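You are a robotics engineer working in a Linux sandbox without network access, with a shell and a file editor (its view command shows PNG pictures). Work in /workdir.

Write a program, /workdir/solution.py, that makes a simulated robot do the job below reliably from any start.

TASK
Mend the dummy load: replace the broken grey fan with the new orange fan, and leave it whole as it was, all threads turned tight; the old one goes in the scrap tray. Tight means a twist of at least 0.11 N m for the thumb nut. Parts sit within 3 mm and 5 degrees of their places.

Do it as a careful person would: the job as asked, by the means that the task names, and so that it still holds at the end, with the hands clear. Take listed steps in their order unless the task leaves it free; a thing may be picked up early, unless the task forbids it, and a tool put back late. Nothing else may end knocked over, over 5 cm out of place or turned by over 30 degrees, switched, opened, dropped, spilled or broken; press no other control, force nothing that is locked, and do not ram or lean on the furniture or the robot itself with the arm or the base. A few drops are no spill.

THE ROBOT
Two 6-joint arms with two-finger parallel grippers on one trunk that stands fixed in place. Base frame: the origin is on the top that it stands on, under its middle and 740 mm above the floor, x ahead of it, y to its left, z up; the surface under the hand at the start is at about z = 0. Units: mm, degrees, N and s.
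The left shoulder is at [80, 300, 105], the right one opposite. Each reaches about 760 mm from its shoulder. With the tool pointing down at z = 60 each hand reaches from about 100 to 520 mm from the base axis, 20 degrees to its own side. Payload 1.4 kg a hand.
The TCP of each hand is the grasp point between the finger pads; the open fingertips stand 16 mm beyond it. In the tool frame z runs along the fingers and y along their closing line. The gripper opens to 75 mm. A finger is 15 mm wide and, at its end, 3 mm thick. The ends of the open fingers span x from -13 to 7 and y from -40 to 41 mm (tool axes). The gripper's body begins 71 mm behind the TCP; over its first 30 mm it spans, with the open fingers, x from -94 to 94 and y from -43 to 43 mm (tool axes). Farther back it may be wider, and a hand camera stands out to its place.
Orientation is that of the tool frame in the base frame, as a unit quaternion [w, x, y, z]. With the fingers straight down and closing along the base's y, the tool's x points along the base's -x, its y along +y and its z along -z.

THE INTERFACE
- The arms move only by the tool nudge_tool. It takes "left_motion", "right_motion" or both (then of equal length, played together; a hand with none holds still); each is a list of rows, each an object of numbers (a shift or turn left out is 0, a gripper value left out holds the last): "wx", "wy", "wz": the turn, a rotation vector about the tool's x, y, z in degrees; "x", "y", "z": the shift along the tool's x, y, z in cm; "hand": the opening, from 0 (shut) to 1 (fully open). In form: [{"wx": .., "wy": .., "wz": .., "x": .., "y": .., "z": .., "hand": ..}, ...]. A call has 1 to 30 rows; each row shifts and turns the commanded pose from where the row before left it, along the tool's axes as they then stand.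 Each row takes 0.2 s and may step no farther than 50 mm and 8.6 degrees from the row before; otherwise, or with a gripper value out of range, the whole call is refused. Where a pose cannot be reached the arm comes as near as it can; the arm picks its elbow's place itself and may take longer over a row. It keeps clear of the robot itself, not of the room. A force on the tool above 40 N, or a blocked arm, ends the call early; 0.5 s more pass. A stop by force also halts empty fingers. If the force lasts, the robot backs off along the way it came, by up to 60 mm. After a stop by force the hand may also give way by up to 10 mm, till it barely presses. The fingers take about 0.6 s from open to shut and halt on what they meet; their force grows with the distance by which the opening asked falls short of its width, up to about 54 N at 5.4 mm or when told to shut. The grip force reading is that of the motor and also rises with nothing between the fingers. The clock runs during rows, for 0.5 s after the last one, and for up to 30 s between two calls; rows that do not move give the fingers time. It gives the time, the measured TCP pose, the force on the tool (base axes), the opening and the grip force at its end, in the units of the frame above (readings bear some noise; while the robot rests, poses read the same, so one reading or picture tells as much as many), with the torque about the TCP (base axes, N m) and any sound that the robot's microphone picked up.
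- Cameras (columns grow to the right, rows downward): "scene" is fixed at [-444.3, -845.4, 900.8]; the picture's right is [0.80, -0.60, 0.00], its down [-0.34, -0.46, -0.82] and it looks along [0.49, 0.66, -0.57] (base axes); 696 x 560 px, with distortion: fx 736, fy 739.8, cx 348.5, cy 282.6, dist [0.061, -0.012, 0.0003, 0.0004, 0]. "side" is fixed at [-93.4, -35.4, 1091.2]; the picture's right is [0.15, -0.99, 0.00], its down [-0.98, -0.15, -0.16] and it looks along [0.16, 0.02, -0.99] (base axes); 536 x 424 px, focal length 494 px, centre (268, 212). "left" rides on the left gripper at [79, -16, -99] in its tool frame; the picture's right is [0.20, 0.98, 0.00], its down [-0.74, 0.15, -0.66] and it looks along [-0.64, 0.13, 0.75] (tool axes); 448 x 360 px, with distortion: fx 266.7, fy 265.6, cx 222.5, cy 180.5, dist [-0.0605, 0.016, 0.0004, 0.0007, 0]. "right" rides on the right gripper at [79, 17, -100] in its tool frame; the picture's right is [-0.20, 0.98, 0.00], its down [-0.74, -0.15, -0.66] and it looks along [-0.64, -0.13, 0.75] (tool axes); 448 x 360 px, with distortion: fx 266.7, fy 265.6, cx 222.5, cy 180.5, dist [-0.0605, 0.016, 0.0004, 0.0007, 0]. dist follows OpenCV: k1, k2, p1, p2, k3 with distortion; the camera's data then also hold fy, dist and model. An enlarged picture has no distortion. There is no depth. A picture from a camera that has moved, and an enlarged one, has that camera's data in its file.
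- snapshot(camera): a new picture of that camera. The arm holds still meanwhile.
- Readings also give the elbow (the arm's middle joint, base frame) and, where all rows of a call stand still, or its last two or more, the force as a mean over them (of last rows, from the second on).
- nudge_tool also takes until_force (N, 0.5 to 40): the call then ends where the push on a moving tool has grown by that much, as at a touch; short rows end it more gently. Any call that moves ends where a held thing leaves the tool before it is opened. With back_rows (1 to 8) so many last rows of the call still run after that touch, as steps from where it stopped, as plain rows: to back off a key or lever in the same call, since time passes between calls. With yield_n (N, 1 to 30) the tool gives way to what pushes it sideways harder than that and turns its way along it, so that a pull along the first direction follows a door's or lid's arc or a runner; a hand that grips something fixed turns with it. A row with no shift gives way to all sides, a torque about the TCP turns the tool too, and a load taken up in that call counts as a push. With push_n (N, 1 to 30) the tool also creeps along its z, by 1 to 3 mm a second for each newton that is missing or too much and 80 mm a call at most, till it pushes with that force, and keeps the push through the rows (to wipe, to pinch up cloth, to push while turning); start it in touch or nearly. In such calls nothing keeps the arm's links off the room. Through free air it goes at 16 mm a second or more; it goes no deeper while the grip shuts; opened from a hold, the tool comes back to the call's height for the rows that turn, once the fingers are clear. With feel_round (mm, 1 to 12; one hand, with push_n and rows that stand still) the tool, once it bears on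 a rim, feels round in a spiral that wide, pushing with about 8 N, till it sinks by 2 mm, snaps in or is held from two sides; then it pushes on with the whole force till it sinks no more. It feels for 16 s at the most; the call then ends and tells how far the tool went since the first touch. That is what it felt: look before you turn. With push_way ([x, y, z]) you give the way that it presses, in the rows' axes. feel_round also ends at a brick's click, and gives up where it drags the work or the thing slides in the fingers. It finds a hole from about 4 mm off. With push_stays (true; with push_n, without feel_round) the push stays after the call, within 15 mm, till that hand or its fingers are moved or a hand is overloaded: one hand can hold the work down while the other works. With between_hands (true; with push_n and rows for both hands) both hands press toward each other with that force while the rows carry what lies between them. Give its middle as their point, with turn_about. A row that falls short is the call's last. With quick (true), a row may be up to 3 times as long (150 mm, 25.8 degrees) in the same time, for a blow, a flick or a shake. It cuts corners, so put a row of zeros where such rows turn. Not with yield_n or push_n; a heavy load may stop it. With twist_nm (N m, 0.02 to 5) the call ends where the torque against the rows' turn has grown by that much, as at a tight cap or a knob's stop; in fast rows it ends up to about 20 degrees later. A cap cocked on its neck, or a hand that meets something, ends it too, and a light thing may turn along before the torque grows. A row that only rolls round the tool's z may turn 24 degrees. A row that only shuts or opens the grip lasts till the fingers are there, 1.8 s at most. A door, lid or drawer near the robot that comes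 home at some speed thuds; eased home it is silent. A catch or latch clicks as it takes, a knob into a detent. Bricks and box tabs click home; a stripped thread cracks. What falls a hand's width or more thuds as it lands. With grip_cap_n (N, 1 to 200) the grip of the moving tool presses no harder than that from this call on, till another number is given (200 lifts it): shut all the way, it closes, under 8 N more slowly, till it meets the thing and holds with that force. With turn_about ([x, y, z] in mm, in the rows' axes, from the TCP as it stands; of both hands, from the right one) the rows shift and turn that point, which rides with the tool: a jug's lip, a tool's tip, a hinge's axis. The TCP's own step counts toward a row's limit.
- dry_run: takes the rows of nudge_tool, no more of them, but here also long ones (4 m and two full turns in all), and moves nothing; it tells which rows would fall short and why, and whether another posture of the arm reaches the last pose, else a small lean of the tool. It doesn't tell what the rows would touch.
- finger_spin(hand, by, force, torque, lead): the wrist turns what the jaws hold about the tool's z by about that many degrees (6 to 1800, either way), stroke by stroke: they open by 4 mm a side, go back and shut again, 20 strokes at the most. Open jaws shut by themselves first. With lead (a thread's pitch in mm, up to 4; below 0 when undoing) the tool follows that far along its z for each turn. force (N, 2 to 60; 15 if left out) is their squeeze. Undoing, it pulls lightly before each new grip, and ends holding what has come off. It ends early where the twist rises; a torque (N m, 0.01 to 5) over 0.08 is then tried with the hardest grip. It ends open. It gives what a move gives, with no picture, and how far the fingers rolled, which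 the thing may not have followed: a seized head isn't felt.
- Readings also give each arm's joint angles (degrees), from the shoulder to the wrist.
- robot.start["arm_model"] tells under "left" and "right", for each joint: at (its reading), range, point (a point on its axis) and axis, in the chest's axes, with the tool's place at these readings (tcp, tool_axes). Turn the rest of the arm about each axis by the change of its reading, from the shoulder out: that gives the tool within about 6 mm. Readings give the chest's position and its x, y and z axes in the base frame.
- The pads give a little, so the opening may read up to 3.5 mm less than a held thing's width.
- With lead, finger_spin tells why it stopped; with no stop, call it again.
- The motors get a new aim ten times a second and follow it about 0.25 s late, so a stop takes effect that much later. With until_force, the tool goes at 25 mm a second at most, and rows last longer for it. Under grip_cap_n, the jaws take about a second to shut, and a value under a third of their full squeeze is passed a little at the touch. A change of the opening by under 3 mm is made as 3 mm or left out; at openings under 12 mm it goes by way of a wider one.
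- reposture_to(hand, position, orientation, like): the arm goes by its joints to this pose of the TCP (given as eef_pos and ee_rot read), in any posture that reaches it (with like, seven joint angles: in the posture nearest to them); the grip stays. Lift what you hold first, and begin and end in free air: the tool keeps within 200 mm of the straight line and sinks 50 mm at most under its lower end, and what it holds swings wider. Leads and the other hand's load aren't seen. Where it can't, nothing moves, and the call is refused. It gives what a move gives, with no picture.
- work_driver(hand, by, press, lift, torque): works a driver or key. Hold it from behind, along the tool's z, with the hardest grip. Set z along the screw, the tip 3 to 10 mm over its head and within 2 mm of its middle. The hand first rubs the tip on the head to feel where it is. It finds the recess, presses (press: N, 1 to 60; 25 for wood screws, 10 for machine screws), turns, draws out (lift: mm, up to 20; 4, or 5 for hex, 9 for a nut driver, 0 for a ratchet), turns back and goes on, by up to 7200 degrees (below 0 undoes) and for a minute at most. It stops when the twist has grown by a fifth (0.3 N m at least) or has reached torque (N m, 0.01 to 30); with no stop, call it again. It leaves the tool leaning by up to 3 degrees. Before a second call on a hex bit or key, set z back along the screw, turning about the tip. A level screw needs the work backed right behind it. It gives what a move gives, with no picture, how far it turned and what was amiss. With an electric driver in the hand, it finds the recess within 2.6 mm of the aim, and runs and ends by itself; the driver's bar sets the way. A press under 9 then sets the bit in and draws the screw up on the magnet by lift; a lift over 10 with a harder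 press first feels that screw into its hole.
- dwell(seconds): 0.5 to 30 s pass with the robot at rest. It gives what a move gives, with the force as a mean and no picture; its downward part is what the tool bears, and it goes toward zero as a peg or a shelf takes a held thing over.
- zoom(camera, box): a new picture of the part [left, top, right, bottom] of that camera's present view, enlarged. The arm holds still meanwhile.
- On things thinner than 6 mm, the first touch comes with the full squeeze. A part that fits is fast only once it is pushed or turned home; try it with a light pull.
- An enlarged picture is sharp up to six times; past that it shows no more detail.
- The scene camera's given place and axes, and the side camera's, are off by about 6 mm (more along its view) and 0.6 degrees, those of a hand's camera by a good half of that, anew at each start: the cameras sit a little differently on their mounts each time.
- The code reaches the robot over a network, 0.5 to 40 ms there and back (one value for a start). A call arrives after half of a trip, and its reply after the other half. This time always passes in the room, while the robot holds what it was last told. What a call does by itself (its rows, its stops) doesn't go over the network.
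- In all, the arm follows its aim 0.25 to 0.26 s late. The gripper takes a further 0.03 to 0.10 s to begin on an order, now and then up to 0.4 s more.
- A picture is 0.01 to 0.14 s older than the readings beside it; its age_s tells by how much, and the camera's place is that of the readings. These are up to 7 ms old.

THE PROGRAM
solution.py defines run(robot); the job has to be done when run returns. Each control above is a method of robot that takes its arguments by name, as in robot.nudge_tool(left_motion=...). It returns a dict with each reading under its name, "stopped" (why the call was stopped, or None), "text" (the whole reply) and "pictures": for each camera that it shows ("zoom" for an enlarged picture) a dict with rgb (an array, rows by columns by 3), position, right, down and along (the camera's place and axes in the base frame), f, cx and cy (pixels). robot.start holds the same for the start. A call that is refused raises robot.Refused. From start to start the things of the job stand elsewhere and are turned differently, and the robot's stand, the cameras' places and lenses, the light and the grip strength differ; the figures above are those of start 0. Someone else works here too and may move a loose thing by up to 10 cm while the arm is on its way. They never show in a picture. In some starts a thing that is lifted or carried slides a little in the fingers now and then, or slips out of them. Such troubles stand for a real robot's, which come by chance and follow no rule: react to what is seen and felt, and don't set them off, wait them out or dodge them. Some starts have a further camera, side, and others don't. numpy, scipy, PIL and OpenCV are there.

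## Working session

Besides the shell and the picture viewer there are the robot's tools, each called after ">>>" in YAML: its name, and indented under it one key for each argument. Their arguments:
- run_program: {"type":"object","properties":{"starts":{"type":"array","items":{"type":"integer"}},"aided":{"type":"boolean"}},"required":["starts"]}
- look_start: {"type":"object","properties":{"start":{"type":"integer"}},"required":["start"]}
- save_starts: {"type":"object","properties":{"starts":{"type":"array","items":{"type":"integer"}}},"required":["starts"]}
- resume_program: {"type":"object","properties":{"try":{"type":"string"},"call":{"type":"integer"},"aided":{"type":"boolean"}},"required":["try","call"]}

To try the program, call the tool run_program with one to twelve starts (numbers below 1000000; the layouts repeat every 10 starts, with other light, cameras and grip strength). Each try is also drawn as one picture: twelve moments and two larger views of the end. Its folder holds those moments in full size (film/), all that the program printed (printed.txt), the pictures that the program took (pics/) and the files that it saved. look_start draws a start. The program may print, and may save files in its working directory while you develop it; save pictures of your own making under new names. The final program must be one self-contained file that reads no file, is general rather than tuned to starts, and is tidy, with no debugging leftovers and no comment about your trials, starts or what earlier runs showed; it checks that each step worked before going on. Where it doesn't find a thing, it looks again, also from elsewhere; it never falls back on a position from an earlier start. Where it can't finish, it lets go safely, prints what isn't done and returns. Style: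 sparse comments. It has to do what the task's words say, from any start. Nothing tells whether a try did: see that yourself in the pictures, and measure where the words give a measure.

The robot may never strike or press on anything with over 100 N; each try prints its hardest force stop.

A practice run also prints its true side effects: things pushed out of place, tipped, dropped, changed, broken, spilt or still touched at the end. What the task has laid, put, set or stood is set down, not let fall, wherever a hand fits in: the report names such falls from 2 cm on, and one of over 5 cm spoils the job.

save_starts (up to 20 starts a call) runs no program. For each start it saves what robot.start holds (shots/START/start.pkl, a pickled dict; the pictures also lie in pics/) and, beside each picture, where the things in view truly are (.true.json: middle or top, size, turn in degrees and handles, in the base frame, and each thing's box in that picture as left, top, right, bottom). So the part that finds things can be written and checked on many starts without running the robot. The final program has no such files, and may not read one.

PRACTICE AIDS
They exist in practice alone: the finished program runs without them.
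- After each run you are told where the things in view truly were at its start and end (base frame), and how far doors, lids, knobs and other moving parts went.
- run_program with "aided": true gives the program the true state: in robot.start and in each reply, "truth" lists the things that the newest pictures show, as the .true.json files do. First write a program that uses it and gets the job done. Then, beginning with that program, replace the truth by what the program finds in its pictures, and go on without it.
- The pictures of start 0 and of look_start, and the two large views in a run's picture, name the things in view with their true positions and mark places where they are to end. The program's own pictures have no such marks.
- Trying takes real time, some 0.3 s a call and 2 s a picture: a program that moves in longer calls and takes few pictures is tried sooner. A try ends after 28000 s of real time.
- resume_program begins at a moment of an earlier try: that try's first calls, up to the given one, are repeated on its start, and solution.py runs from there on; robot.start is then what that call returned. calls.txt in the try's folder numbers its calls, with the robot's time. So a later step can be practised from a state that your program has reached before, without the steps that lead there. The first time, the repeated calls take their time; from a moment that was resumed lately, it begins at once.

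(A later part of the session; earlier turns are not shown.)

```bash
cd /workdir; grep -n "" runs/017_start1/moves.txt | awk -F: '$1>0' | grep -n -A28 "done 3" | cut -c1-400 | sed 's/^[0-9]*[-:][0-9]*://' | tail -28; python3 -c "
import pickle;s=pickle.load(open('shots/1/start.pkl','rb'));print(s['arm_model']['right'])"
```

```text
#183 t=306.9 reposture_to right rows=0 {} p=[398.2, -294.1, 125.5] q=[0.6, 25.2, 0.0, 73.7, 81.5, 89.4, 0.5] F=[-0.7, -1.0, -0.1] M=[-0.01, 0.01, -0.01] w=75.0 g=0.0 {}
#184 t=308.0 nudge_tool right rows=3 {} p=[398.7, -294.4, 146.0] q=[0.6, 25.7, 0.0, 68.2, 86.1, 89.4, 0.5] F=[-3.5, 0.5, -1.8] M=[-0.01, 0.0, 0.02] w=75.0 g=0.0 {}
#187 t=314.0 nudge_tool right rows=30 {} p=[89.6, -151.7, 84.0] q=[63.5, -33.2, 0.0, 137.3, 75.7, 90.2, 113.5] F=[1.1, 1.6, 1.1] M=[-0.02, 0.04, 0.03] w=75.0 g=0.1 {'right hand out of reach, approached as far as the arm can': "row 26 (row 26: the arm would meet the robot's body; short by 7.0 mm and 0.0 degrees)"}
#188 t=314.7 nudge_tool right rows=1 {} p=[90.3, -150.3, 83.6] q=[63.5, -33.3, 0.0, 137.5, 75.2, 90.2, 113.5] F=[0.5, 1.6, 1.0] M=[-0.03, 0.01, 0.02] w=75.0 g=0.2 {}
    fit fits/0189_038_measure share=0.79 n=310 d=[12.99 -1.37 -1.08 -0.76  0.29  4.06] sd=[0.07 0.1  0.19 0.26 0.28 0.13] cpu=0.5
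  alike 0.7948368925659398 0.5909761811732336
  alike 0.7948368925659398 0.6343908116648517
  alike 0.7948368925659398 0.6066729523488393
#190 t=317.1 nudge_tool right rows=6 {} p=[99.8, -155.8, 75.5] q=[58.2, -29.1, 0.0, 137.3, 74.2, 90.2, 104.2] F=[-1.9, -0.3, -1.3] M=[-0.04, 0.03, -0.02] w=75.0 g=0.1 {}
    fit fits/0191_039_measure share=0.83 n=311 d=[-1.02 -0.82  0.56 -0.05  0.26 -0.07] sd=[0.05 0.08 0.16 0.21 0.21 0.11] cpu=0.2
#192 t=318.7 nudge_tool right rows=5 {} p=[101.3, -153.4, 70.9] q=[57.9, -28.7, 0.0, 138.2, 72.6, 89.8, 104.0] F=[-0.8, 0.9, 1.5] M=[-0.04, 0.0, -0.01] w=75.0 g=0.1 {'right hand out of reach, approached as far as the arm can': "row 4 (row 4: the arm would meet the robot's body; short by 6.0 mm and 0.0 degrees)"}
    fit fits/0193_040_measure share=0.84 n=309 d=[ 0.11  0.14  0.35 -0.01  0.1  -0.04] sd=[0.05 0.08 0.15 0.2  0.2  0.1 ] cpu=0.2
#194 t=319.9 nudge_tool right rows=2 {} p=[101.6, -153.0, 70.5] q=[57.8, -28.7, 0.0, 138.3, 72.3, 89.8, 104.0] F=[-1.6, 0.6, 0.9] M=[-0.02, 0.0, -0.02] w=75.0 g=0.1 {}
#195 t=320.6 nudge_tool right rows=2 {} p=[101.6, -153.1, 70.4] q=[57.8, -28.7, 0.0, 138.3, 72.3, 89.8, 104.0] F=[-0.8, 0.6, 1.0] M=[-0.03, 0.01, -0.01] w=75.0 g=0.0 {'right hand out of reach, approached as far as the arm can': "row 1 (row 1: the arm would meet the robot's body; short by 3.0 mm and 0.0 degrees)"}
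#196 t=321.9 nudge_tool right rows=6 {} p=[100.6, -153.2, 67.7] q=[58.1, -28.4, 0.0, 138.8, 71.9, 89.8, 104.3] F=[0.9, -0.1, 1.2] M=[-0.04, 0.01, 0.05] w=75.0 g=0.1 {'right hand out of reach, approached as far as the arm can': "row 4 (row 4: the arm would meet the robot's body; short by 10.0 mm and 0.0 degrees)"}
    fit fits/0197_041_measure share=0.85 n=308 d=[-0.65  0.35  0.21  0.01  0.09  0.2 ] sd=[0.05 0.08 0.15 0.19 0.19 0.1 ] cpu=0.0
#198 t=322.7 nudge_tool right rows=2 {} p=[100.7, -153.0, 67.6] q=[58.1, -28.4, 0.0, 138.8, 71.8, 89.8, 104.3] F=[0.8, -0.8, 2.3] M=[-0.06, -0.02, 0.0] w=75.0 g=0.1 {'right hand out of reach, approached as far as the arm can': "row 1 (row 1: the arm would meet the robot's body; short by 6.0 mm and 2.0 degrees)"}
#199 t=323.6 nudge_tool right rows=2 {} p=[100.7, -153.0, 67.5] q=[58.1, -28.4, 0.0, 138.8, 71.8, 89.8, 104.3] F=[0.1, -0.1, 1.5] M=[-0.07, -0.06, 0.01] w=75.0 g=0.1 {}
    fit fits/0200_042_measure share=0.83 n=308 d=[ 0.04 -0.11  0.12 -0.01  0.05  0.02] sd=[0.05 0.08 0.15 0.2  0.19 0.1 ] cpu=0.1
#201 t=324.7 nudge_tool right rows=2 {} p=[100.7, -153.1, 67.4] q=[58.1, -28.4, 0.0, 138.9, 71.8, 89.8, 104.3] F=[1.1, -0.5, 1.0] M=[-0.06, 0.02, 0.02] w=75.0 g=0.1 {}
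#202 t=325.6 nudge_tool right rows=2 {} p=[100.6, -153.1, 67.4] q=[58.1, -28.4, 0.0, 138.9, 71.8, 89.8, 104.3] F=[0.2, -0.2, 1.9] M=[-0.02, 0.0, 0.04] w=75.0 g=0.1 {}
    fit fits/0203_043_measure share=0.84 n=308 d=[-0.04 -0.03  0.07  0.04  0.05 -0.01] sd=[0.05 0.08 0.15 0.19 0.19 0.1 ] cpu=0.1
#204 t=326.7 nudge_tool right rows=2 {} p=[100.6, -153.2, 67.3] q=[58.1, -28.4, 0.0, 138.9, 71.8, 89.8, 104.3] F=[0.9, 0.9, 1.5] M=[-0.04, 0.02, 0.07] w=75.0 g=0.0 {}
#205 t=327.6 nudge_tool right rows=2 {} p=[100.5, -153.2, 67.2] q=[58.1, -28.4, 0.0, 138.9, 71.8, 89.8, 104.3] F=[0.7, -0.4, 1.6] M=[-0.02, -0.03, 0.01] w=75.0 g=0.0 {}
#206 t=330.5 nudge_tool right rows=1 {'grip_cap_n': 40} p=[100.4, -153.3, 66.6] q=[58.2, -28.2, 0.0, 138.9, 71.8, 89.8, 104.5] F=[0.9, -0.9, 1.7] M=[-0.05, 0.02, 0.03] w=0.0 g=10.1 {}
#207 t=331.8 nudge_tool right rows=1 {} p=[100.4, -153.3, 66.6] q=[58.2, -28.2, 0.0, 139.0, 71.8, 89.8, 104.5] F=[-0.1, 0.2, 0.9] M=[-0.02, 0.0, 0.0] w=75.0 g=0.1 {}
  TROUBLE Lost('the orange fan is not where it was') Traceback (most recent call last):
  File "solution.py", line 1567, in mount
{'at': [0.63, 25.17, 0.0, 73.67, 81.47, 89.36, 0.48], 'range': [[-148.0, 173.0], [-88.0, 118.0], [0.0, 0.0], [2.0, 175.0], [-88.0, 88.0], [2.0, 178.0], [-118.0, 118.0]], 'point': [[60.0, -300.0, -40.9], [80.0, -299.8, 0.0], [80.0, -299.8, 0.0], [192.3, -298.5, 239.0], [443.6, -295.8, 260.6], [482.7, -295.4, 186.4], [443.0, -295.4, 151.3]], 'axis': [[0.0, 0.0, 1.0], [-0.0109, 0.9999, 0.0], [0.0, 0.0, 0.0], [-0.0109, 0.9999, 0.0], [-0.0109, 0.9999, 0.0], [-0.9999, -0.0109, 0.0055], [-0.0056, 0.011, -0.9999]], 'slides': [False, False, False, False, False, False, False], 'tcp': [398.2, -294.1, 20.6], 'tool_axes': [[-1.0, -0.0026, 0.0056], [-0.0025, 0.9999, 0.011], [-0.0056, 0.011, -0.9999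]]}
```

```bash
cd /workdir && grep -A60 "done 4" runs/017_start25/moves.txt | cut -c1-330 | head -42
```

```text
  done 4 fit the orange fan wall 655 cpu 24 dum[338,317,41]y-99t0 ora[334,317,61]y-99t0 fan[191,283,8]y-89t0 thu[292,481,12]y-170t0 thu[211,379,12]y45t0 gre[484,505,17]y52t0 scr[491,497,14]y-128t0
#255 t=379.8 nudge_tool left rows=22 {} p=[191.3, 284.8, 60.2] q=[6.6, -17.8, 0.0, 134.8, 65.2, 91.6, 6.2] F=[0.5, 0.1, 0.9] M=[0.0, 0.01, -0.02] w=60.5 g=0.0 {}
    fit fits/0256_067_measure share=0.91 n=204 d=[ 0.05 -0.12 -0.45 -0.03  0.13 -0.28] sd=[0.11 0.05 0.21 0.19 0.19 0.15] cpu=0.1
#257 t=380.7 nudge_tool left rows=3 {} p=[190.5, 285.2, 58.1] q=[6.5, -17.8, 0.0, 135.2, 64.7, 91.6, 6.2] F=[-0.1, -0.7, 0.1] M=[0.01, 0.0, -0.03] w=60.5 g=0.1 {'left hand out of reach, approached as far as the arm can': "row 1 (row 1: the arm would meet the robot's body; short by 8.0 mm and 1.0 degrees)"}
    fit fits/0258_068_measure share=0.90 n=203 d=[ 0.16  0.27 -0.4  -0.03  0.07  0.12] sd=[0.12 0.05 0.21 0.19 0.19 0.15] cpu=0.1
#259 t=381.8 nudge_tool left rows=2 {} p=[190.9, 285.1, 58.0] q=[6.5, -17.8, 0.0, 135.3, 64.6, 91.6, 6.2] F=[0.0, -0.1, 2.2] M=[-0.01, 0.02, 0.0] w=60.5 g=0.1 {}
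#260 t=382.6 nudge_tool left rows=2 {} p=[190.7, 285.2, 57.7] q=[6.5, -17.8, 0.0, 135.3, 64.6, 91.6, 6.2] F=[-0.1, -0.5, 1.8] M=[0.03, 0.04, -0.02] w=60.5 g=0.0 {'left hand out of reach, approached as far as the arm can': "row 1 (row 1: the arm would meet the robot's body; short by 3.0 mm and 0.0 degrees)"}
#261 t=383.5 nudge_tool left rows=5 {} p=[190.4, 285.2, 56.7] q=[6.5, -17.3, 0.0, 135.3, 64.5, 91.6, 6.2] F=[0.5, -0.6, 1.4] M=[0.02, 0.0, 0.02] w=60.5 g=0.0 {'left hand out of reach, approached as far as the arm can': "row 2 (row 2: the arm would meet the robot's body; short by 4.0 mm and 0.0 degrees)"}
    fit fits/0262_069_measure share=0.91 n=203 d=[-0.01 -0.06 -0.43 -0.03  0.11 -0.05] sd=[0.11 0.05 0.21 0.19 0.19 0.15] cpu=0.1
#263 t=384.6 nudge_tool left rows=2 {} p=[190.6, 285.2, 56.4] q=[6.5, -17.3, 0.0, 135.4, 64.5, 91.6, 6.2] F=[-0.5, -0.8, 1.0] M=[0.01, 0.05, 0.01] w=60.5 g=0.0 {}
#264 t=385.6 nudge_tool left rows=2 {} p=[190.5, 285.2, 56.4] q=[6.5, -17.3, 0.0, 135.4, 64.5, 91.6, 6.2] F=[-0.3, -1.3, 1.3] M=[0.03, 0.03, 0.03] w=60.5 g=0.0 {}
    fit fits/0265_070_measure share=0.91 n=203 d=[-0.29  0.03 -0.23 -0.02  0.13 -0.01] sd=[0.11 0.05 0.21 0.19 0.19 0.15] cpu=0.1
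#266 t=386.7 nudge_tool left rows=2 {} p=[190.4, 285.2, 56.3] q=[6.5, -17.3, 0.0, 135.4, 64.4, 91.6, 6.2] F=[0.0, -0.2, 1.8] M=[0.02, 0.02, 0.0] w=60.5 g=0.0 {}
#267 t=387.6 nudge_tool left rows=2 {} p=[190.3, 285.2, 56.2] q=[6.5, -17.3, 0.0, 135.4, 64.4, 91.6, 6.2] F=[0.6, -0.3, 1.0] M=[-0.01, 0.02, -0.03] w=60.5 g=0.0 {}
    fit fits/0268_071_measure share=0.91 n=203 d=[ 0.19 -0.02 -0.31 -0.03  0.1  -0.01] sd=[0.11 0.05 0.21 0.19 0.19 0.15] cpu=0.1
#269 t=388.7 nudge_tool left rows=2 {} p=[190.2, 285.3, 56.2] q=[6.4, -17.2, 0.0, 135.5, 64.5, 91.6, 6.2] F=[-0.2, -1.2, -0.2] M=[0.01, 0.03, 0.02] w=60.5 g=0.1 {}
#270 t=389.7 nudge_tool left rows=2 {} p=[190.2, 285.3, 56.0] q=[6.4, -17.2, 0.0, 135.5, 64.5, 91.6, 6.2] F=[-0.1, -0.2, 0.7] M=[0.05, 0.05, 0.0] w=60.5 g=0.0 {}
#271 t=392.2 nudge_tool left rows=1 {'grip_cap_n': 40} p=[190.1, 285.4, 55.9] q=[6.4, -17.2, 0.0, 135.5, 64.4, 91.6, 6.2] F=[0.2, -0.6, 1.0] M=[0.02, 0.02, 0.01] w=0.0 g=19.1 {}
#272 t=393.4 nudge_tool left rows=1 {} p=[190.0, 285.4, 55.8] q=[6.4, -17.2, 0.0, 135.5, 64.4, 91.6, 6.2] F=[0.4, 0.3, 0.3] M=[0.01, 0.01, 0.03] w=61.0 g=0.1 {}
  TROUBLE Lost('the guard is not where it was') Traceback (most recent call last):
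  File "solution.py", line 1567, in mount
    arm = self.bring(thing, lambda: room.load.X @ places)
  File "solution.py", line 1538, in bring
    self.take(plan[0], thing, plan[1])
    ~~~~~~~~~^^^^^^^^^^^^^^^^^^^^^^^^^
  File "solution.py", line 1453, in take
    raise Lost(thing if thing.seat is None else room.load)
<run_path>.Lost: the guard is not where it was
 dum[338,317,41]y-99t0 ora[334,317,61]y-99t0 fan[191,283,8]y-89t0 thu[292,481,12]y-170t0 thu[211,379,12]y45t0 gre[484,505,17]y52t0 scr[491,497,14]y-128t0
#273 t=394.3 nudge_tool left rows=1 {} p=[190.0, 285.4, 55.8] q=[6.4, -17.2, 0.0, 135.5, 64.4, 91.6, 6.2] F=[-0.2, -1.0, 1.0] M=[-0.01, 0.04, -0.01] w=71.0 g=0.1 {}
#274 t=395.9 nudge_tool left rows=5 {} p=[197.3, 284.2, 133.7] q=[6.4, -17.8, 0.0, 118.0, 82.0, 91.6, 6.6] F=[-0.1, -0.3, -1.2] M=[0.02, -0.01, -0.01] w=71.0 g=0.0 {}
  identify guard side [195. 285.   0.] 0.7681176672588953 213 [200.56 282.56  -3.03] 1.1367897920637622
#279 t=401.1 nudge_tool left rows=16 {} p=[198.5, 284.0, 97.5] q=[-9.8, -29.1, 0.0, 132.1, 78.0, 91.5, 82.7] F=[1.4, 0.5, 0.8] M=[0.03, 0.07, -0.03] w=61.0 g=0.0 {}
    fit fits/0280_072_measure share=0.85 n=209 d=[-3.75 -2.11 -0.03  0.12  0.21 -1.13] sd=[0.06 0.13 0.29 0.19 0.2  0.16] cpu=0.4
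#281 t=403.5 nudge_tool left rows=7 {} p=[190.9, 283.6, 78.1] q=[-9.7, -28.5, 0.0, 136.3, 75.2, 91.9, 81.1] F=[0.5, -1.9, 0.8] M=[-0.02, 0.06, 0.03] w=61.0 g=0.1 {}
    fit fits/0282_073_measure share=0.93 n=206 d=[-0.14  0.39 -0.52  0.3   0.25 -0.36] sd=[0.05 0.11 0.23 0.18 0.21 0.14] cpu=0.1
#283 t=404.6 nudge_tool left rows=2 {} p=[191.9, 283.7, 80.9] q=[-9.5, -30.0, 0.0, 136.4, 74.9, 91.9, 80.8] F=[1.7, 0.5, 0.9] M=[-0.04, 0.0, 0.03] w=61.0 g=0.0 {}
#284 t=405.6 nudge_tool left rows=2 {} p=[189.9, 283.3, 78.5] q=[-9.5, -29.6, 0.0, 136.7, 75.0, 91.9, 80.8] F=[0.5, 1.0, 2.1] M=[-0.04, 0.01, 0.03] w=61.0 g=0.0 {}
#285 t=407.8 nudge_tool left rows=8 {} p=[189.7, 282.6, 53.7] q=[-9.3, -27.7, 0.0, 141.6, 69.4, 91.9, 81.4] F=[0.8, -0.2, 1.6] M=[-0.03, 0.04, 0.04] w=61.0 g=0.1 {}
    fit fits/0286_074_measure share=0.94 n=201 d=[ 0.31 -0.43 -0.39  0.25  0.21  0.  ] sd=[0.05 0.11 0.21 0.18 0.2  0.14] cpu=0.1
#287 t=408.9 nudge_tool left rows=2 {} p=[189.9, 282.8, 54.1] q=[-9.3, -28.5, 0.0, 141.8, 69.3, 91.9, 81.3] F=[1.7, 0.4, 1.6] M=[0.01, 0.02, 0.01] w=61.0 g=0.0 {}
#288 t=409.8 nudge_tool left rows=2 {} p=[189.4, 282.9, 54.0] q=[-9.4, -28.4, 0.0, 141.8, 69.3, 91.9, 81.0] F=[0.5, -0.6, 1.0] M=[0.0, 0.0, -0.01] w=61.0 g=0.0 {}
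```

```bash
cd /workdir && f=runs/017_start23/moves.txt; sed -n '/done 5/,/done 6/p' $f | sed 's/q=\[[^]]*\] //; s/sd=\[[^]]*\]//; s/nudge_tool //; s/dum\[[^ ]* ora[^ ]* fan[^ ]* //; s/gre\[.*//' | cut -c1-230 | head -150
```

```text
  done 5 fit the guard wall 677 cpu 27 thu[233,224,12]y-6t0 
#270 t=379.6 left rows=28 {} p=[228.7, 214.3, 65.1] F=[0.5, 0.5, 0.4] M=[0.01, 0.01, 0.0] w=35.2 g=0.2 {}
    fit fits/0271_079_measure share=0.75 n=99 d=[-0.51 -1.23  1.11 -0.19 -0.27  0.01]  cpu=0.1
#272 t=380.8 left rows=3 {} p=[229.3, 217.1, 49.4] F=[-1.3, -0.8, 1.5] M=[-0.02, 0.04, -0.02] w=35.2 g=0.0 {}
    fit fits/0273_080_measure share=0.79 n=101 d=[ 0.16  1.27  1.02 -0.15 -0.22  0.08]  cpu=0.1
#274 t=381.8 left rows=2 {} p=[231.3, 216.9, 51.6] F=[1.5, -0.6, 0.6] M=[0.0, 0.04, -0.01] w=35.2 g=0.1 {}
#275 t=383.1 left rows=4 {} p=[229.9, 216.9, 26.4] F=[-0.4, -0.2, 1.5] M=[0.03, 0.05, -0.02] w=35.2 g=0.1 {}
    fit fits/0276_081_measure share=0.85 n=107 d=[-0.48 -0.11  0.96 -0.17 -0.09  0.06]  cpu=0.1
#277 t=384.2 left rows=2 {} p=[231.5, 216.2, 28.2] F=[0.9, -1.0, 0.2] M=[0.01, 0.02, -0.04] w=35.2 g=0.0 {}
#278 t=385.1 left rows=2 {} p=[229.6, 216.1, 24.9] F=[0.1, 1.0, 0.8] M=[0.04, 0.06, -0.05] w=35.2 g=0.0 {}
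    fit fits/0279_082_measure share=0.83 n=107 d=[-0.46 -0.61  0.94 -0.16 -0.08  0.08]  cpu=0.1
#280 t=386.1 left rows=2 {} p=[230.8, 215.3, 27.8] F=[1.5, -0.2, -0.4] M=[-0.01, 0.05, -0.02] w=35.2 g=0.0 {}
    fit fits/0281_083_measure share=0.83 n=107 d=[ 0.46 -0.19  1.45 -0.22 -0.2   0.08]  cpu=0.1
#282 t=387.4 left rows=1 {'grip_cap_n': 40} p=[231.0, 215.4, 28.1] F=[1.5, -1.6, 0.1] M=[0.01, 0.01, -0.04] w=19.2 g=36.1 {}
#283 t=389.5 left rows=8 {} p=[230.4, 215.8, 67.8] F=[-0.6, -0.4, -1.3] M=[-0.06, -0.03, -0.03] w=19.2 g=36.6 {}
    fit fits/0284_084_in_hand share=0.92 n=68 d=[-0.13  0.1  -0.02 -0.16  0.32 -0.06]  cpu=0.0
#285 t=394.0 left rows=19 {} p=[370.2, 286.2, 124.2] F=[2.2, 0.0, 1.4] M=[-0.02, 0.05, -0.01] w=19.2 g=36.1 {}
    fit fits/0286_085_in_hand share=0.93 n=68 d=[ 0.01 -0.01 -0.01  0.03  0.01 -0.02]  cpu=0.0
    fit fits/0287_086_measure share=0.81 n=447 d=[-0.27  1.01 -1.02  0.2  -0.5   0.16]  cpu=0.0
  hover [-2.82 -0.59 22.13 -0.09  0.24  0.12]
#288 t=395.2 left rows=3 {} p=[370.3, 283.6, 113.9] F=[0.3, 0.9, 0.4] M=[0.03, 0.04, -0.03] w=19.2 g=36.5 {}
    fit fits/0289_087_measure share=0.78 n=446 d=[-0.48 -1.33 -2.06 -0.01 -0.39 -0.07]  cpu=0.0
  at 5 [-2.53 -0.55 12.87 -0.22  0.27  0.35]
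#290 t=396.2 left rows=2 {} p=[370.4, 281.9, 109.7] F=[0.1, 0.1, 1.2] M=[0.05, 0.04, -0.02] w=19.2 g=36.1 {}
#291 t=397.1 left rows=2 {} p=[371.2, 281.3, 109.3] F=[0.7, 0.2, 0.0] M=[0.06, 0.05, 0.03] w=19.2 g=36.5 {}
    fit fits/0292_088_measure share=0.80 n=421 d=[-0.68 -0.99 -1.57 -0.01 -0.36 -0.18]  cpu=0.0
  aligned [ 0.38  0.1   7.67 -0.06 -0.26 -0.39]
#293 t=398.5 left rows=4 {} p=[371.7, 281.9, 106.1] F=[2.0, -0.5, 5.3] M=[-0.03, 0.1, -0.04] w=19.2 g=36.0 {}
    fit fits/0294_089_in_hand share=0.88 n=68 d=[-0.02  0.01 -0.01  0.21  0.29 -0.15]  cpu=0.0
    fit fits/0295_090_measure share=0.81 n=420 d=[-0.49 -0.33 -1.71  0.15 -0.35 -0.04]  cpu=0.0
  lowered [ 0.19  0.43  4.83 -0.13  0.09 -0.48] 6.0 [2.0, -0.5, 5.3] thu[372,283,92]y33t0 
#296 t=399.9 left rows=1 {'grip_cap_n': 15} p=[371.7, 281.8, 106.1] F=[1.7, -0.1, 5.6] M=[-0.06, 0.09, -0.04] w=19.5 g=16.5 {}
#297 t=404.0 left rows=18 {} p=[372.4, 284.0, 111.4] F=[0.8, -1.0, 3.8] M=[-0.01, -0.04, 0.04] w=19.5 g=16.5 {}
  started [0.8, -1.0, 3.8] thu[372,283,92]y-73t0 
#298 t=404.7 reposture_to left rows=0 {} p=[372.5, 283.8, 111.3] F=[-0.9, -0.8, 1.5] M=[0.02, -0.01, -0.02] w=19.5 g=15.8 {}
#299 t=405.6 left rows=1 {} p=[372.6, 283.6, 111.2] F=[0.6, -0.4, -0.5] M=[-0.03, 0.03, -0.05] w=34.5 g=0.0 {}
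#300 t=406.7 left rows=3 {} p=[371.6, 283.9, 121.1] F=[0.4, 0.3, -1.8] M=[0.01, -0.01, -0.01] w=34.5 g=0.1 {}
    fit fits/0301_091_measure share=0.63 n=494 d=[ 0.23  0.07  0.21  0.05 -0.27  0.31]  cpu=0.3
    fit fits/0302_092_look_on_load share=0.84 n=104 d=[ 1.02 -0.05 -0.93 -0.05  0.35 -0.16]  cpu=0.1
  mounted [   0.24    0.88    4.32   -0.22   -0.36 -120.16] thu[372,283,92]y-73t0 
#303 t=408.1 left rows=2 {} p=[369.0, 282.9, 111.7] F=[0.0, 0.9, 1.1] M=[-0.02, 0.03, -0.01] w=34.5 g=0.0 {}
#304 t=411.4 left rows=14 {'quick': True} p=[373.1, 286.3, 110.2] F=[2.6, 0.8, 0.2] M=[0.01, 0.02, -0.02] w=34.5 g=0.1 {}
    fit fits/0305_093_measure share=0.76 n=455 d=[-0.69 -1.31 -0.16  0.34 -0.31 -0.18]  cpu=0.0
    fit fits/0306_094_look_on_load share=0.82 n=106 d=[ 0.18 -0.08  0.34  0.06  0.07  0.06]  cpu=0.1
  nut 0 [   0.33    1.03    4.66   -0.33   -0.38 -120.1 ] [-0.83 -0.91  0.83  0.69 -0.33 -0.15]
#307 t=413.4 left rows=1 {'grip_cap_n': 10} p=[373.0, 286.1, 110.0] F=[1.8, 1.2, 1.5] M=[0.0, 0.01, 0.01] w=20.0 g=6.7 {}
#308 t=416.5 left rows=13 {'quick': True} p=[372.1, 283.2, 110.9] F=[1.9, -0.7, 1.5] M=[0.0, -0.03, 0.03] w=20.0 g=7.6 {}
#309 t=417.4 left rows=1 {} p=[371.9, 283.2, 110.4] F=[2.8, -1.6, 1.5] M=[0.02, 0.0, 0.02] w=35.0 g=0.1 {}
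#310 t=420.7 left rows=13 {'quick': True} p=[372.6, 283.5, 110.8] F=[2.2, 0.5, 1.5] M=[-0.01, 0.03, -0.07] w=35.0 g=0.1 {}
#311 t=422.4 left rows=1 {'grip_cap_n': 10} p=[373.8, 284.3, 109.9] F=[2.5, 0.7, 1.0] M=[-0.01, 0.08, 0.02] w=19.8 g=12.7 {}
#312 t=425.6 left rows=13 {'quick': True} p=[373.0, 284.3, 111.1] F=[1.0, -0.4, 0.5] M=[-0.06, -0.07, 0.02] w=19.8 g=12.8 {}
#313 t=426.5 left rows=1 {} p=[373.4, 284.0, 111.0] F=[2.3, -0.5, 0.7] M=[0.02, -0.03, 0.0] w=34.8 g=0.1 {}
#314 t=429.6 left rows=13 {'quick': True} p=[371.9, 283.7, 111.4] F=[2.4, 1.0, 0.2] M=[0.01, 0.02, -0.02] w=34.8 g=0.0 {}
#315 t=431.3 left rows=1 {'grip_cap_n': 10} p=[373.8, 284.2, 111.4] F=[4.1, 1.5, 1.5] M=[-0.02, 0.14, -0.05] w=19.8 g=12.6 {}
#316 t=434.4 left rows=13 {'quick': True} p=[372.8, 284.3, 112.2] F=[1.8, -0.3, 2.0] M=[-0.02, -0.09, 0.04] w=19.8 g=12.0 {}
#317 t=435.4 left rows=1 {} p=[372.3, 284.2, 111.3] F=[1.8, -1.5, 1.1] M=[0.0, -0.01, 0.06] w=34.8 g=0.1 {}
#318 t=438.9 left rows=15 {'quick': True} p=[371.7, 283.8, 111.5] F=[1.9, 0.7, 1.1] M=[0.03, 0.04, 0.0] w=34.8 g=0.0 {}
    fit fits/0319_095_measure share=0.72 n=458 d=[-0.16 -1.26 -0.18  0.4   0.29 -0.14]  cpu=0.0
    fit fits/0320_096_look_on_load share=0.81 n=104 d=[ 0.19 -0.1   0.33  0.04 -0.05  0.08]  cpu=0.1
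  nut 3 [0.12 0.18 3.57 0.06 0.03 0.08] [ 1.73  1.33 -0.91  0.43  0.32 -0.05]
#321 t=440.8 left rows=1 {'grip_cap_n': 10} p=[373.6, 284.4, 111.6] F=[1.1, 1.1, 1.1] M=[-0.05, -0.01, -0.06] w=19.8 g=12.4 {}
#322 t=443.9 left rows=13 {'quick': True} p=[372.8, 283.8, 112.1] F=[1.3, -0.2, 0.5] M=[-0.01, -0.06, 0.07] w=19.8 g=12.3 {}
#323 t=444.8 left rows=1 {} p=[371.4, 283.7, 110.2] F=[1.5, -1.4, 1.2] M=[0.05, 0.05, 0.02] w=34.8 g=0.2 {}
#324 t=448.0 left rows=13 {'quick': True} p=[371.6, 284.7, 110.3] F=[2.7, 1.3, 0.1] M=[0.0, 0.05, -0.04] w=34.8 g=0.1 {}
#325 t=449.7 left rows=1 {'grip_cap_n': 10} p=[373.4, 285.5, 110.2] F=[2.6, 1.4, 1.0] M=[-0.05, 0.02, 0.0] w=19.8 g=12.7 {}
#326 t=452.8 left rows=13 {'quick': True} p=[372.4, 283.3, 111.0] F=[1.9, -0.1, 2.9] M=[-0.02, -0.04, 0.04] w=19.8 g=12.7 {}
#327 t=453.5 left rows=1 {} p=[372.9, 282.9, 110.8] F=[2.1, -0.9, 0.6] M=[0.06, 0.01, 0.02] w=34.8 g=0.1 {}
#328 t=456.6 left rows=13 {'quick': True} p=[371.7, 284.9, 109.0] F=[2.8, 1.0, 0.8] M=[0.0, 0.05, -0.01] w=34.8 g=0.2 {}
#329 t=458.4 left rows=1 {'grip_cap_n': 10} p=[373.5, 285.6, 109.3] F=[2.9, 1.2, 0.9] M=[-0.04, 0.06, 0.01] w=19.8 g=12.7 {}
#330 t=461.5 left rows=13 {'quick': True} p=[372.4, 283.2, 110.1] F=[1.5, -0.6, 1.3] M=[-0.02, -0.08, 0.05] w=19.8 g=12.2 {}
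#331 t=462.4 left rows=1 {} p=[372.8, 282.7, 109.9] F=[1.8, -0.8, 1.1] M=[0.01, 0.02, 0.03] w=34.8 g=0.0 {}
#332 t=465.9 left rows=15 {'quick': True} p=[373.6, 286.2, 109.0] F=[2.6, 0.9, 0.4] M=[0.01, 0.03, -0.01] w=34.8 g=0.0 {}
    fit fits/0333_097_measure share=0.68 n=458 d=[-0.08 -0.74 -0.37  0.53  0.38 -0.25]  cpu=0.2
    fit fits/0334_098_look_on_load share=0.82 n=107 d=[ 0.08 -0.09  0.13  0.01 -0.14  0.09]  cpu=0.1
  nut 6 [ 0.11  0.1   2.28  0.14 -0.02  0.09] [ 0.06 -0.64  1.09 -0.08 -0.37 -0.07]
#335 t=468.0 left rows=1 {'grip_cap_n': 10} p=[373.5, 285.4, 109.4] F=[3.3, 0.6, 1.7] M=[-0.07, 0.04, 0.0] w=19.8 g=12.1 {}
#336 t=471.2 left rows=13 {'quick': True} p=[372.5, 283.3, 110.0] F=[0.9, -0.2, 0.8] M=[-0.01, -0.08, 0.03] w=19.8 g=12.2 {}
#337 t=472.1 left rows=1 {} p=[372.8, 283.0, 109.9] F=[1.6, -0.3, 0.9] M=[0.05, 0.05, 0.03] w=34.8 g=0.2 {}
#338 t=475.2 left rows=13 {'quick': True} p=[371.5, 285.2, 109.5] F=[2.7, 0.3, 0.6] M=[-0.01, 0.07, -0.02] w=34.8 g=0.0 {}
#339 t=476.9 left rows=1 {'grip_cap_n': 10} p=[374.0, 285.6, 108.6] F=[0.4, 0.9, 0.2] M=[-0.04, -0.04, 0.01] w=19.5 g=12.1 {}
#340 t=480.0 left rows=13 {'quick': True} p=[372.6, 283.6, 110.2] F=[1.9, -1.1, 2.0] M=[-0.05, -0.07, 0.0] w=19.5 g=11.8 {}
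#341 t=480.9 left rows=1 {} p=[373.0, 283.1, 110.2] F=[2.8, -0.6, 0.6] M=[0.04, 0.01, 0.03] w=34.5 g=0.0 {}
#342 t=484.1 left rows=13 {'quick': True} p=[371.5, 285.0, 109.0] F=[2.6, 0.4, 1.2] M=[-0.01, 0.06, -0.02] w=34.5 g=0.0 {}
#343 t=485.8 left rows=1 {'grip_cap_n': 10} p=[373.9, 285.0, 109.2] F=[2.3, 1.4, 2.1] M=[-0.03, 0.0, 0.0] w=19.8 g=6.3 {}
#344 t=488.9 left rows=13 {'quick': True} p=[369.2, 279.0, 109.5] F=[1.1, -1.7, 2.5] M=[0.05, -0.01, 0.13] w=20.0 g=8.3 {}
#345 t=489.8 left rows=1 {} p=[373.9, 274.8, 109.9] F=[0.8, -2.4, 0.6] M=[0.0, 0.03, 0.11] w=35.0 g=0.0 {}
#346 t=493.4 left rows=15 {'quick': True} p=[373.5, 284.9, 108.9] F=[2.4, 1.1, 0.4] M=[-0.03, 0.02, -0.03] w=35.0 g=0.0 {}
    fit fits/0347_099_measure share=0.70 n=457 d=[-0.19 -0.57 -0.33  0.48  0.31 -0.15]  cpu=0.3
    fit fits/0348_100_look_on_load share=0.81 n=98 d=[ 0.11 -0.17  0.06  0.04 -0.   -0.01]  cpu=0.1
  nut 9 [ 0.17  0.08  0.92  0.01  0.04 -0.01] [ 0.06  0.88  1.46 -0.34 -0.29  0.28]
#349 t=495.5 left rows=1 {'grip_cap_n': 10} p=[373.8, 285.1, 108.0] F=[1.9, 1.0, 1.4] M=[-0.05, 0.03, 0.06] w=19.8 g=12.3 {}
#350 t=498.6 left rows=13 {'quick': True} p=[373.0, 283.4, 110.1] F=[1.0, -0.9, 1.9] M=[0.02, -0.09, 0.15] w=19.8 g=9.0 {}
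#351 t=499.5 left rows=1 {} p=[373.5, 282.9, 110.1] F=[1.7, -0.3, 0.1] M=[0.04, 0.01, 0.03] w=34.8 g=0.0 {}
#352 t=503.0 left rows=15 {'quick': True} p=[372.7, 285.9, 108.7] F=[3.1, 0.9, 0.9] M=[-0.02, 0.05, 0.0] w=34.8 g=0.0 {}
    fit fits/0353_101_measure share=0.73 n=455 d=[ 0.02 -0.53 -0.14  0.45  0.24 -0.18]  cpu=0.0
    fit fits/0354_102_look_on_load share=0.82 n=97 d=[ 0.14 -0.17  0.23 -0.    0.    0.04]  cpu=0.1
  nut 10 [ 0.19  0.1   0.68 -0.   -0.    0.04] [ 0.96 -0.14  1.7  -0.26 -0.36 -0.01]
#355 t=504.9 left rows=1 {'grip_cap_n': 10} p=[373.1, 286.0, 108.9] F=[3.3, 1.6, 1.2] M=[-0.09, 0.09, -0.07] w=19.5 g=12.5 {}
#356 t=508.1 left rows=13 {'quick': True} p=[376.8, 288.1, 110.8] F=[2.5, 0.9, 0.3] M=[0.01, -0.05, 0.02] w=20.0 g=9.0 {}
#357 t=509.0 left rows=1 {} p=[376.3, 285.4, 110.4] F=[2.3, -0.1, 0.5] M=[0.05, -0.03, 0.01] w=35.0 g=0.0 {}
#358 t=512.5 left rows=15 {'quick': True} p=[373.1, 286.1, 109.4] F=[1.8, 0.7, 1.5] M=[-0.01, -0.01, -0.04] w=35.0 g=0.0 {}
    fit fits/0359_103_measure share=0.74 n=458 d=[-0.13 -0.7  -0.18  0.34  0.21 -0.14]  cpu=0.0
    fit fits/0360_104_look_on_load share=0.82 n=97 d=[ 0.17 -0.18  0.33  0.08  0.1   0.08]  cpu=0.1
  nut 11 [ 0.18  0.11  0.53 -0.08  0.09  0.08] [ 0.34 -0.58  1.26 -0.36 -0.21  0.11]
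#361 t=514.4 left rows=1 {'grip_cap_n': 10} p=[373.4, 285.6, 109.1] F=[2.2, 0.6, -0.1] M=[-0.07, 0.02, -0.05] w=19.5 g=12.1 {}
#362 t=517.5 left rows=13 {'quick': True} p=[374.7, 286.4, 110.8] F=[1.6, -0.8, 1.6] M=[0.02, -0.03, 0.01] w=20.2 g=9.3 {}
#363 t=518.4 left rows=1 {} p=[374.8, 283.5, 110.3] F=[1.4, -0.4, 1.2] M=[0.01, 0.04, 0.03] w=35.0 g=0.0 {}
#364 t=522.0 left rows=15 {'quick': True} p=[372.9, 286.2, 108.8] F=[2.2, 0.6, 1.0] M=[0.0, 0.05, 0.0] w=35.2 g=0.1 {}
    fit fits/0365_105_measure share=0.73 n=455 d=[-0.21 -0.74 -0.34  0.28  0.21 -0.16]  cpu=0.0
    fit fits/0366_106_look_on_load share=0.82 n=98 d=[ 0.19 -0.23  0.46  0.08  0.12  0.15]  cpu=0.1
  nut 12 [ 0.23  0.11  0.52 -0.1   0.1   0.15] [ 0.4  -0.71  1.68 -0.28 -0.36 -0.07]
#367 t=523.9 left rows=1 {'grip_cap_n': 10} p=[373.6, 285.3, 108.9] F=[0.9, 1.6, 0.6] M=[-0.06, 0.08, -0.03] w=19.8 g=12.0 {}
#368 t=527.0 left rows=13 {'quick': True} p=[373.0, 283.7, 110.2] F=[2.3, -1.5, 1.8] M=[0.02, -0.05, 0.05] w=20.0 g=8.1 {}
#369 t=527.9 left rows=1 {} p=[372.5, 282.7, 110.2] F=[1.7, -1.1, 1.0] M=[-0.01, 0.01, 0.03] w=35.0 g=0.1 {}
#370 t=531.4 left rows=15 {'quick': True} p=[373.8, 285.8, 108.2] F=[3.1, 1.2, 1.4] M=[0.01, 0.03, -0.03] w=35.0 g=0.1 {}
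    fit fits/0371_107_measure share=0.75 n=456 d=[ 0.04 -0.83  0.1   0.28  0.11 -0.16]  cpu=0.0
    fit fits/0372_108_look_on_load share=0.85 n=96 d=[ 0.18 -0.11  0.26 -0.03  0.06  0.12]  cpu=0.1
  nut 13 [ 0.15  0.14  0.31 -0.07 -0.02  0.12] [-0.2  -0.42  2.6  -0.48 -0.51  0.24]
#373 t=532.5 left rows=1 {'grip_cap_n': 200} p=[373.6, 285.8, 108.1] F=[3.2, -0.4, 1.2] M=[0.02, 0.13, -0.07] w=19.2 g=50.7 {}
#374 t=533.6 left rows=30 {'twist_nm': 0.12} p=[373.4, 287.0, 107.3] F=[1.1, -0.2, 1.1] M=[0.11, -0.35, -0.19] w=19.0 g=49.7 {'stopped': 'stopped in row 3 (left hand): the torque grew by the amount asked; the commanded pose is now
#375 t=534.4 reposture_to left rows=0 {} p=[373.2, 287.3, 107.0] F=[-0.3, -0.1, 0.8] M=[0.15, -0.2, 0.12] w=19.0 g=50.6 {}
#376 t=535.5 left rows=3 {} p=[373.5, 287.8, 107.0] F=[-3.7, -1.3, -2.7] M=[0.07, -0.19, 0.25] w=19.0 g=50.1 {}
#377 t=536.5 dwell left rows=0 {'seconds': 0.5} p=[373.5, 287.8, 107.0] F=[-4.0, -1.4, -3.3] M=[0.09, -0.14, 0.2] w=19.0 g=50.0 {}
#378 t=537.5 dwell left rows=0 {'seconds': 0.5} p=[373.5, 287.8, 107.0] F=[-2.9, -1.2, -2.9] M=[0.09, -0.1, 0.17] w=19.0 g=50.3 {}
  twist 233.6210789584951 0.14666666666666667 -1.1050345371865973
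#379 t=538.6 left rows=3 {} p=[373.1, 287.7, 106.7] F=[-3.9, -0.5, -0.1] M=[0.07, -0.27, 0.23] w=19.0 g=49.6 {}
#380 t=539.6 dwell left rows=0 {'seconds': 0.5} p=[373.1, 287.7, 106.7] F=[-2.5, -0.5, -0.3] M=[0.1, -0.1, 0.18] w=19.0 g=49.8 {}
#381 t=540.6 dwell left rows=0 {'seconds': 0.5} p=[373.1, 287.7, 106.7] F=[-2.1, 0.1, 0.6] M=[0.07, -0.05, 0.13] w=19.0 g=50.1 {}
  twist 229.6210789584951 0.12000000000000002 -1.27589422647047
#382 t=541.8 left rows=3 {} p=[373.1, 285.6, 106.6] F=[-3.0, 1.1, 0.2] M=[-0.08, -0.04, 0.29] w=19.0 g=50.2 {}
#383 t=542.8 dwell left rows=0 {'seconds': 0.5} p=[373.1, 285.6, 106.6] F=[-2.3, -0.1, 0.6] M=[0.01, 0.12, 0.24] w=19.0 g=49.6 {}
#384 t=543.8 dwell left rows=0 {'seconds': 0.5} p=[373.1, 285.6, 106.6] F=[-2.0, 0.3, 0.2] M=[0.05, 0.02, 0.19] w=19.0 g=49.7 {}
  twist 225.6210789584951 0.18 -1.9530878185179859
#385 t=544.9 left rows=3 {} p=[373.1, 287.6, 106.4] F=[-2.6, -1.0, -0.4] M=[0.11, 0.0, 0.32] w=19.0 g=50.1 {}
#386 t=545.9 dwell left rows=0 {'seconds': 0.5} p=[373.1, 287.6, 106.4] F=[-1.9, -0.5, -0.6] M=[0.05, -0.04, 0.24] w=19.0 g=49.8 {}
#387 t=546.9 dwell left rows=0 {'seconds': 0.5} p=[373.1, 287.6, 106.4] F=[-2.6, -1.6, 0.6] M=[0.14, -0.07, 0.2] w=19.0 g=49.9 {}
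  twist 221.6210789584951 0.19333333333333336 -1.8580248985863932
#388 t=548.0 left rows=3 {} p=[373.2, 285.6, 106.1] F=[-2.5, -0.2, 0.3] M=[0.08, -0.08, 0.39] w=19.0 g=50.4 {}
#389 t=549.0 dwell left rows=0 {'seconds': 0.5} p=[373.2, 285.5, 106.1] F=[-2.7, -0.7, 0.0] M=[0.08, 0.01, 0.26] w=19.0 g=50.2 {}
#390 t=550.0 dwell left rows=0 {'seconds': 0.5} p=[373.2, 285.5, 106.1] F=[-2.0, 0.4, 0.2] M=[0.04, -0.04, 0.22] w=19.0 g=50.0 {}
  twist 217.6210789584951 0.22999999999999998 -1.752876671392272
#391 t=550.8 reposture_to left rows=0 {} p=[373.6, 286.1, 106.3] F=[-0.3, -0.1, 0.0] M=[-0.06, 0.0, 0.0] w=19.0 g=50.2 {}
#392 t=551.7 left rows=1 {} p=[373.4, 286.3, 106.3] F=[1.1, 0.0, 0.7] M=[0.01, 0.02, -0.04] w=35.0 g=0.1 {}
    fit fits/0393_109_measure share=0.69 n=454 d=[-0.63 -0.2  -0.57  0.32  0.14 -0.12]  cpu=0.2
    fit fits/0394_110_look_on_load share=0.86 n=97 d=[ 0.1  -0.2   0.32  0.06  0.09  0.01]  cpu=0.1
  tight [ 0.34  0.17  0.63 -0.14  0.05  0.13]
#395 t=553.4 left rows=4 {} p=[372.0, 286.3, 128.0] F=[-0.3, -0.4, -1.4] M=[-0.01, -0.02, -0.01] w=35.0 g=0.0 {}
  done 6 fit and tighten thumb nut 1 wall 1114 cpu 32 thu[372,283,88]y-12t0 
```

```bash
cd /workdir && cat > dev/log <<'EOF'
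#!/bin/bash
# dev/log run from to : compact log between two call numbers
awk -v a=$2 -v b=$3 '/^#[0-9]/{n=substr($1,2)+0} n>=a&&n<=b' /workdir/runs/$1/moves.txt | sed 's/q=\[[^]]*\] //; s/sd=\[[^]]*\]//; s/nudge_tool //; s/M=\[[^]]*, \([^],]*\)\]/Mz=\1/; s/ {}//g; s/fit fits\///; s/ cpu=.*//; s/  */ /g' | cut -c1-${4:-220}
EOF
chmod +x dev/log; dev/log 017_start23 425 472 | grep -v "^#.*w=\(19\|20\|34\|35\)"; ls runs/017_start23/fits | sed -n '250,275p' | grep jpg
```

```text
 0426_124_in_hand share=0.80 n=65 d=[ 0.25 -0.03 -0.3 -0.31 -0.04 -0.08] 
 0427_125_measure share=0.78 n=398 d=[-0.47 1.2 -1.78 0.02 -0.22 0.03] 
 lowered [ 0.14 0.06 5.2 -0.03 -0.11 -0.07] 6.0 [1.1, 0.0, 7.8] dum[342,303,41]y-79t0 ora[339,302,61]y-79t0 fan[342,303,81]y-78t0 thu[313,323,92]y143t0 thu[372,283,88]y-12t0 gre[437,553,17]y39t0 scr[436,555,14]y-111t0
 0429_126_measure share=0.78 n=404 d=[-0.85 0.88 -0.28 0.19 -0.2 -0.04] 
 at 5 [ 0.29 0.37 8.27 -0.06 -0.08 -0.03]
 0430_127_measure share=0.78 n=404 d=[-0.76 0.89 -0.28 0.19 -0.21 -0.03] 
 aligned [ 0.3 0.31 8.28 -0.08 -0.09 -0.04]
 0432_128_in_hand share=0.79 n=65 d=[ 0.38 -0.04 -0.39 -0.18 -0.5 -0.04] 
 0433_129_measure share=0.78 n=399 d=[-0.24 0.62 -1.03 0.17 -0.32 -0.07] 
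 lowered [ 0.49 0.57 4.96 0.76 -0.35 0.1 ] 6.0 [1.3, -1.0, 4.3] dum[342,303,41]y-79t0 ora[339,302,61]y-79t0 fan[342,303,81]y-78t0 thu[313,322,92]y143t0 thu[372,283,88]y-12t0 gre[437,553,17]y39t0 scr[436,555,14]y-111t0
 started [1.1, -1.9, 4.3] dum[342,303,41]y-79t0 ora[339,302,61]y-79t0 fan[342,303,81]y-78t0 thu[313,322,92]y46t0 thu[372,283,88]y-12t0 gre[437,553,17]y39t0 scr[436,555,14]y-111t0
 0439_130_measure share=0.70 n=587 d=[ 0.64 0.54 -0.24 -0.14 0.21 0.1 ] 
 0440_131_look_on_load share=0.87 n=103 d=[ 0.28 0.11 0.18 0.09 0.05 -0.05] 
 mounted [ -0.09 0.28 5.71 -0.14 -0.01 -150.05] dum[342,303,41]y-79t0 ora[339,302,61]y-79t0 fan[342,303,81]y-78t0 thu[313,322,92]y43t0 thu[372,283,88]y-12t0 gre[437,553,17]y39t0 scr[436,555,14]y-111t0
 0443_132_measure share=0.59 n=498 d=[-1.13 -0.08 -1.97 0.68 -0.03 0.06] 
 0444_133_look_on_load share=0.83 n=105 d=[ 0.46 -0.33 0.74 -0.11 0.25 -0.07] 
 nut 0 [ 0.33 0.59 6.46 -0.15 -0.38 -150.13] [ 0.1 -1.58 -1.39 0.8 -0.29 0.05]
 0457_134_measure share=0.54 n=493 d=[-1.3 -0.24 0.14 0.3 -0.02 -0.21] 
 TROUBLE Lost('the load is not where it was') Traceback (most recent call last):
 File "solution.py", line 1694, in screw
 e = self.look_on_load(arm, nut)
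 File "solution.py", line 1320, in look_on_load
 L = self.look(arm, room.load)
 File "solution.py", line 1302, in look
 raise Lost(host)
<run_path>.Lost: the load is not where it was
 dum[342,303,41]y-79t0 ora[339,302,61]y-79t0 fan[342,303,81]y-78t0 thu[313,322,91]y60t0 thu[372,283,88]y-12t0 gre[437,553,17]y39t0 scr[436,555,14]y-111t0
#458 t=624.6 left rows=1 p=[310.7, 328.6, 110.2] F=[2.0, 0.9, 1.4] Mz=0.0 w=45.0 g=0.0
#459 t=625.9 left rows=4 p=[310.5, 327.6, 142.1] F=[-1.8, 0.6, -1.6] Mz=-0.03 w=45.0 g=0.1
 identify load scene [340. 300. 0.] 0.619359686971904 744 [345.69 300. -3.23] -78.89201734843253
#464 t=636.9 left rows=27 p=[331.0, 323.9, 136.2] F=[2.4, -0.1, 1.7] Mz=0.06 w=36.0 g=0.1
 0465_135_measure share=0.75 n=686 d=[-18.21 -0.16 -0.29 -0.04 -0.44 -0.81] 
 alike 0.7500395273787593 0.5802760412825125
#466 t=639.0 left rows=4 p=[312.6, 325.5, 124.7] F=[4.0, -0.8, 0.4] Mz=0.07 w=36.0 g=0.1
 0467_136_measure share=0.70 n=586 d=[ 0.85 2.39 -0.22 0.24 -0.48 0.41] 
#468 t=640.4 left rows=3 p=[311.1, 327.0, 107.4] F=[2.6, -0.6, 0.5] Mz=-0.03 w=36.0 g=0.1
#469 t=642.8 left rows=9 {'quick': True} p=[311.4, 331.8, 111.1] F=[1.7, 1.7, 0.8] Mz=-0.01 w=36.0 g=0.0
 0470_137_measure share=0.54 n=482 d=[ 0.12 -1.3 0. 0.17 -0.04 -0.23] 
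 TROUBLE Lost('the load is not where it was') Traceback (most recent call last):
 File "solution.py", line 1694, in screw
 e = self.look_on_load(arm, nut)
 File "solution.py", line 1320, in look_on_load
 L = self.look(arm, room.load)
 File "solution.py", line 1302, in look
 raise Lost(host)
<run_path>.Lost: the load is not where it was
 dum[342,303,41]y-79t0 ora[339,302,61]y-79t0 fan[342,303,81]y-78t0 thu[313,322,91]y60t0 thu[372,283,88]y-12t0 gre[437,553,17]y39t0 scr[436,555,14]y-111t0
#471 t=644.0 left rows=1 p=[311.4, 331.6, 111.0] F=[1.8, 2.1, 1.1] Mz=-0.02 w=46.0 g=0.1
#472 t=645.3 left rows=4 p=[312.1, 331.4, 141.5] F=[-2.2, 0.3, -1.9] Mz=-0.01 w=46.0 g=0.0
 identify load scene [340. 295. 0.] 0.6228647748538457 743 [346.23 300.25 -3.62] -78.90718055320778
0429_126_measure.jpg
0430_127_measure.jpg
0432_128_in_hand.jpg
0433_129_measure.jpg
0439_130_measure.jpg
0440_131_look_on_load.jpg
0443_132_measure.jpg
0444_133_look_on_load.jpg
0457_134_measure.jpg
0465_135_measure.jpg
0467_136_measure.jpg
0470_137_measure.jpg
0478_138_measure.jpg
```

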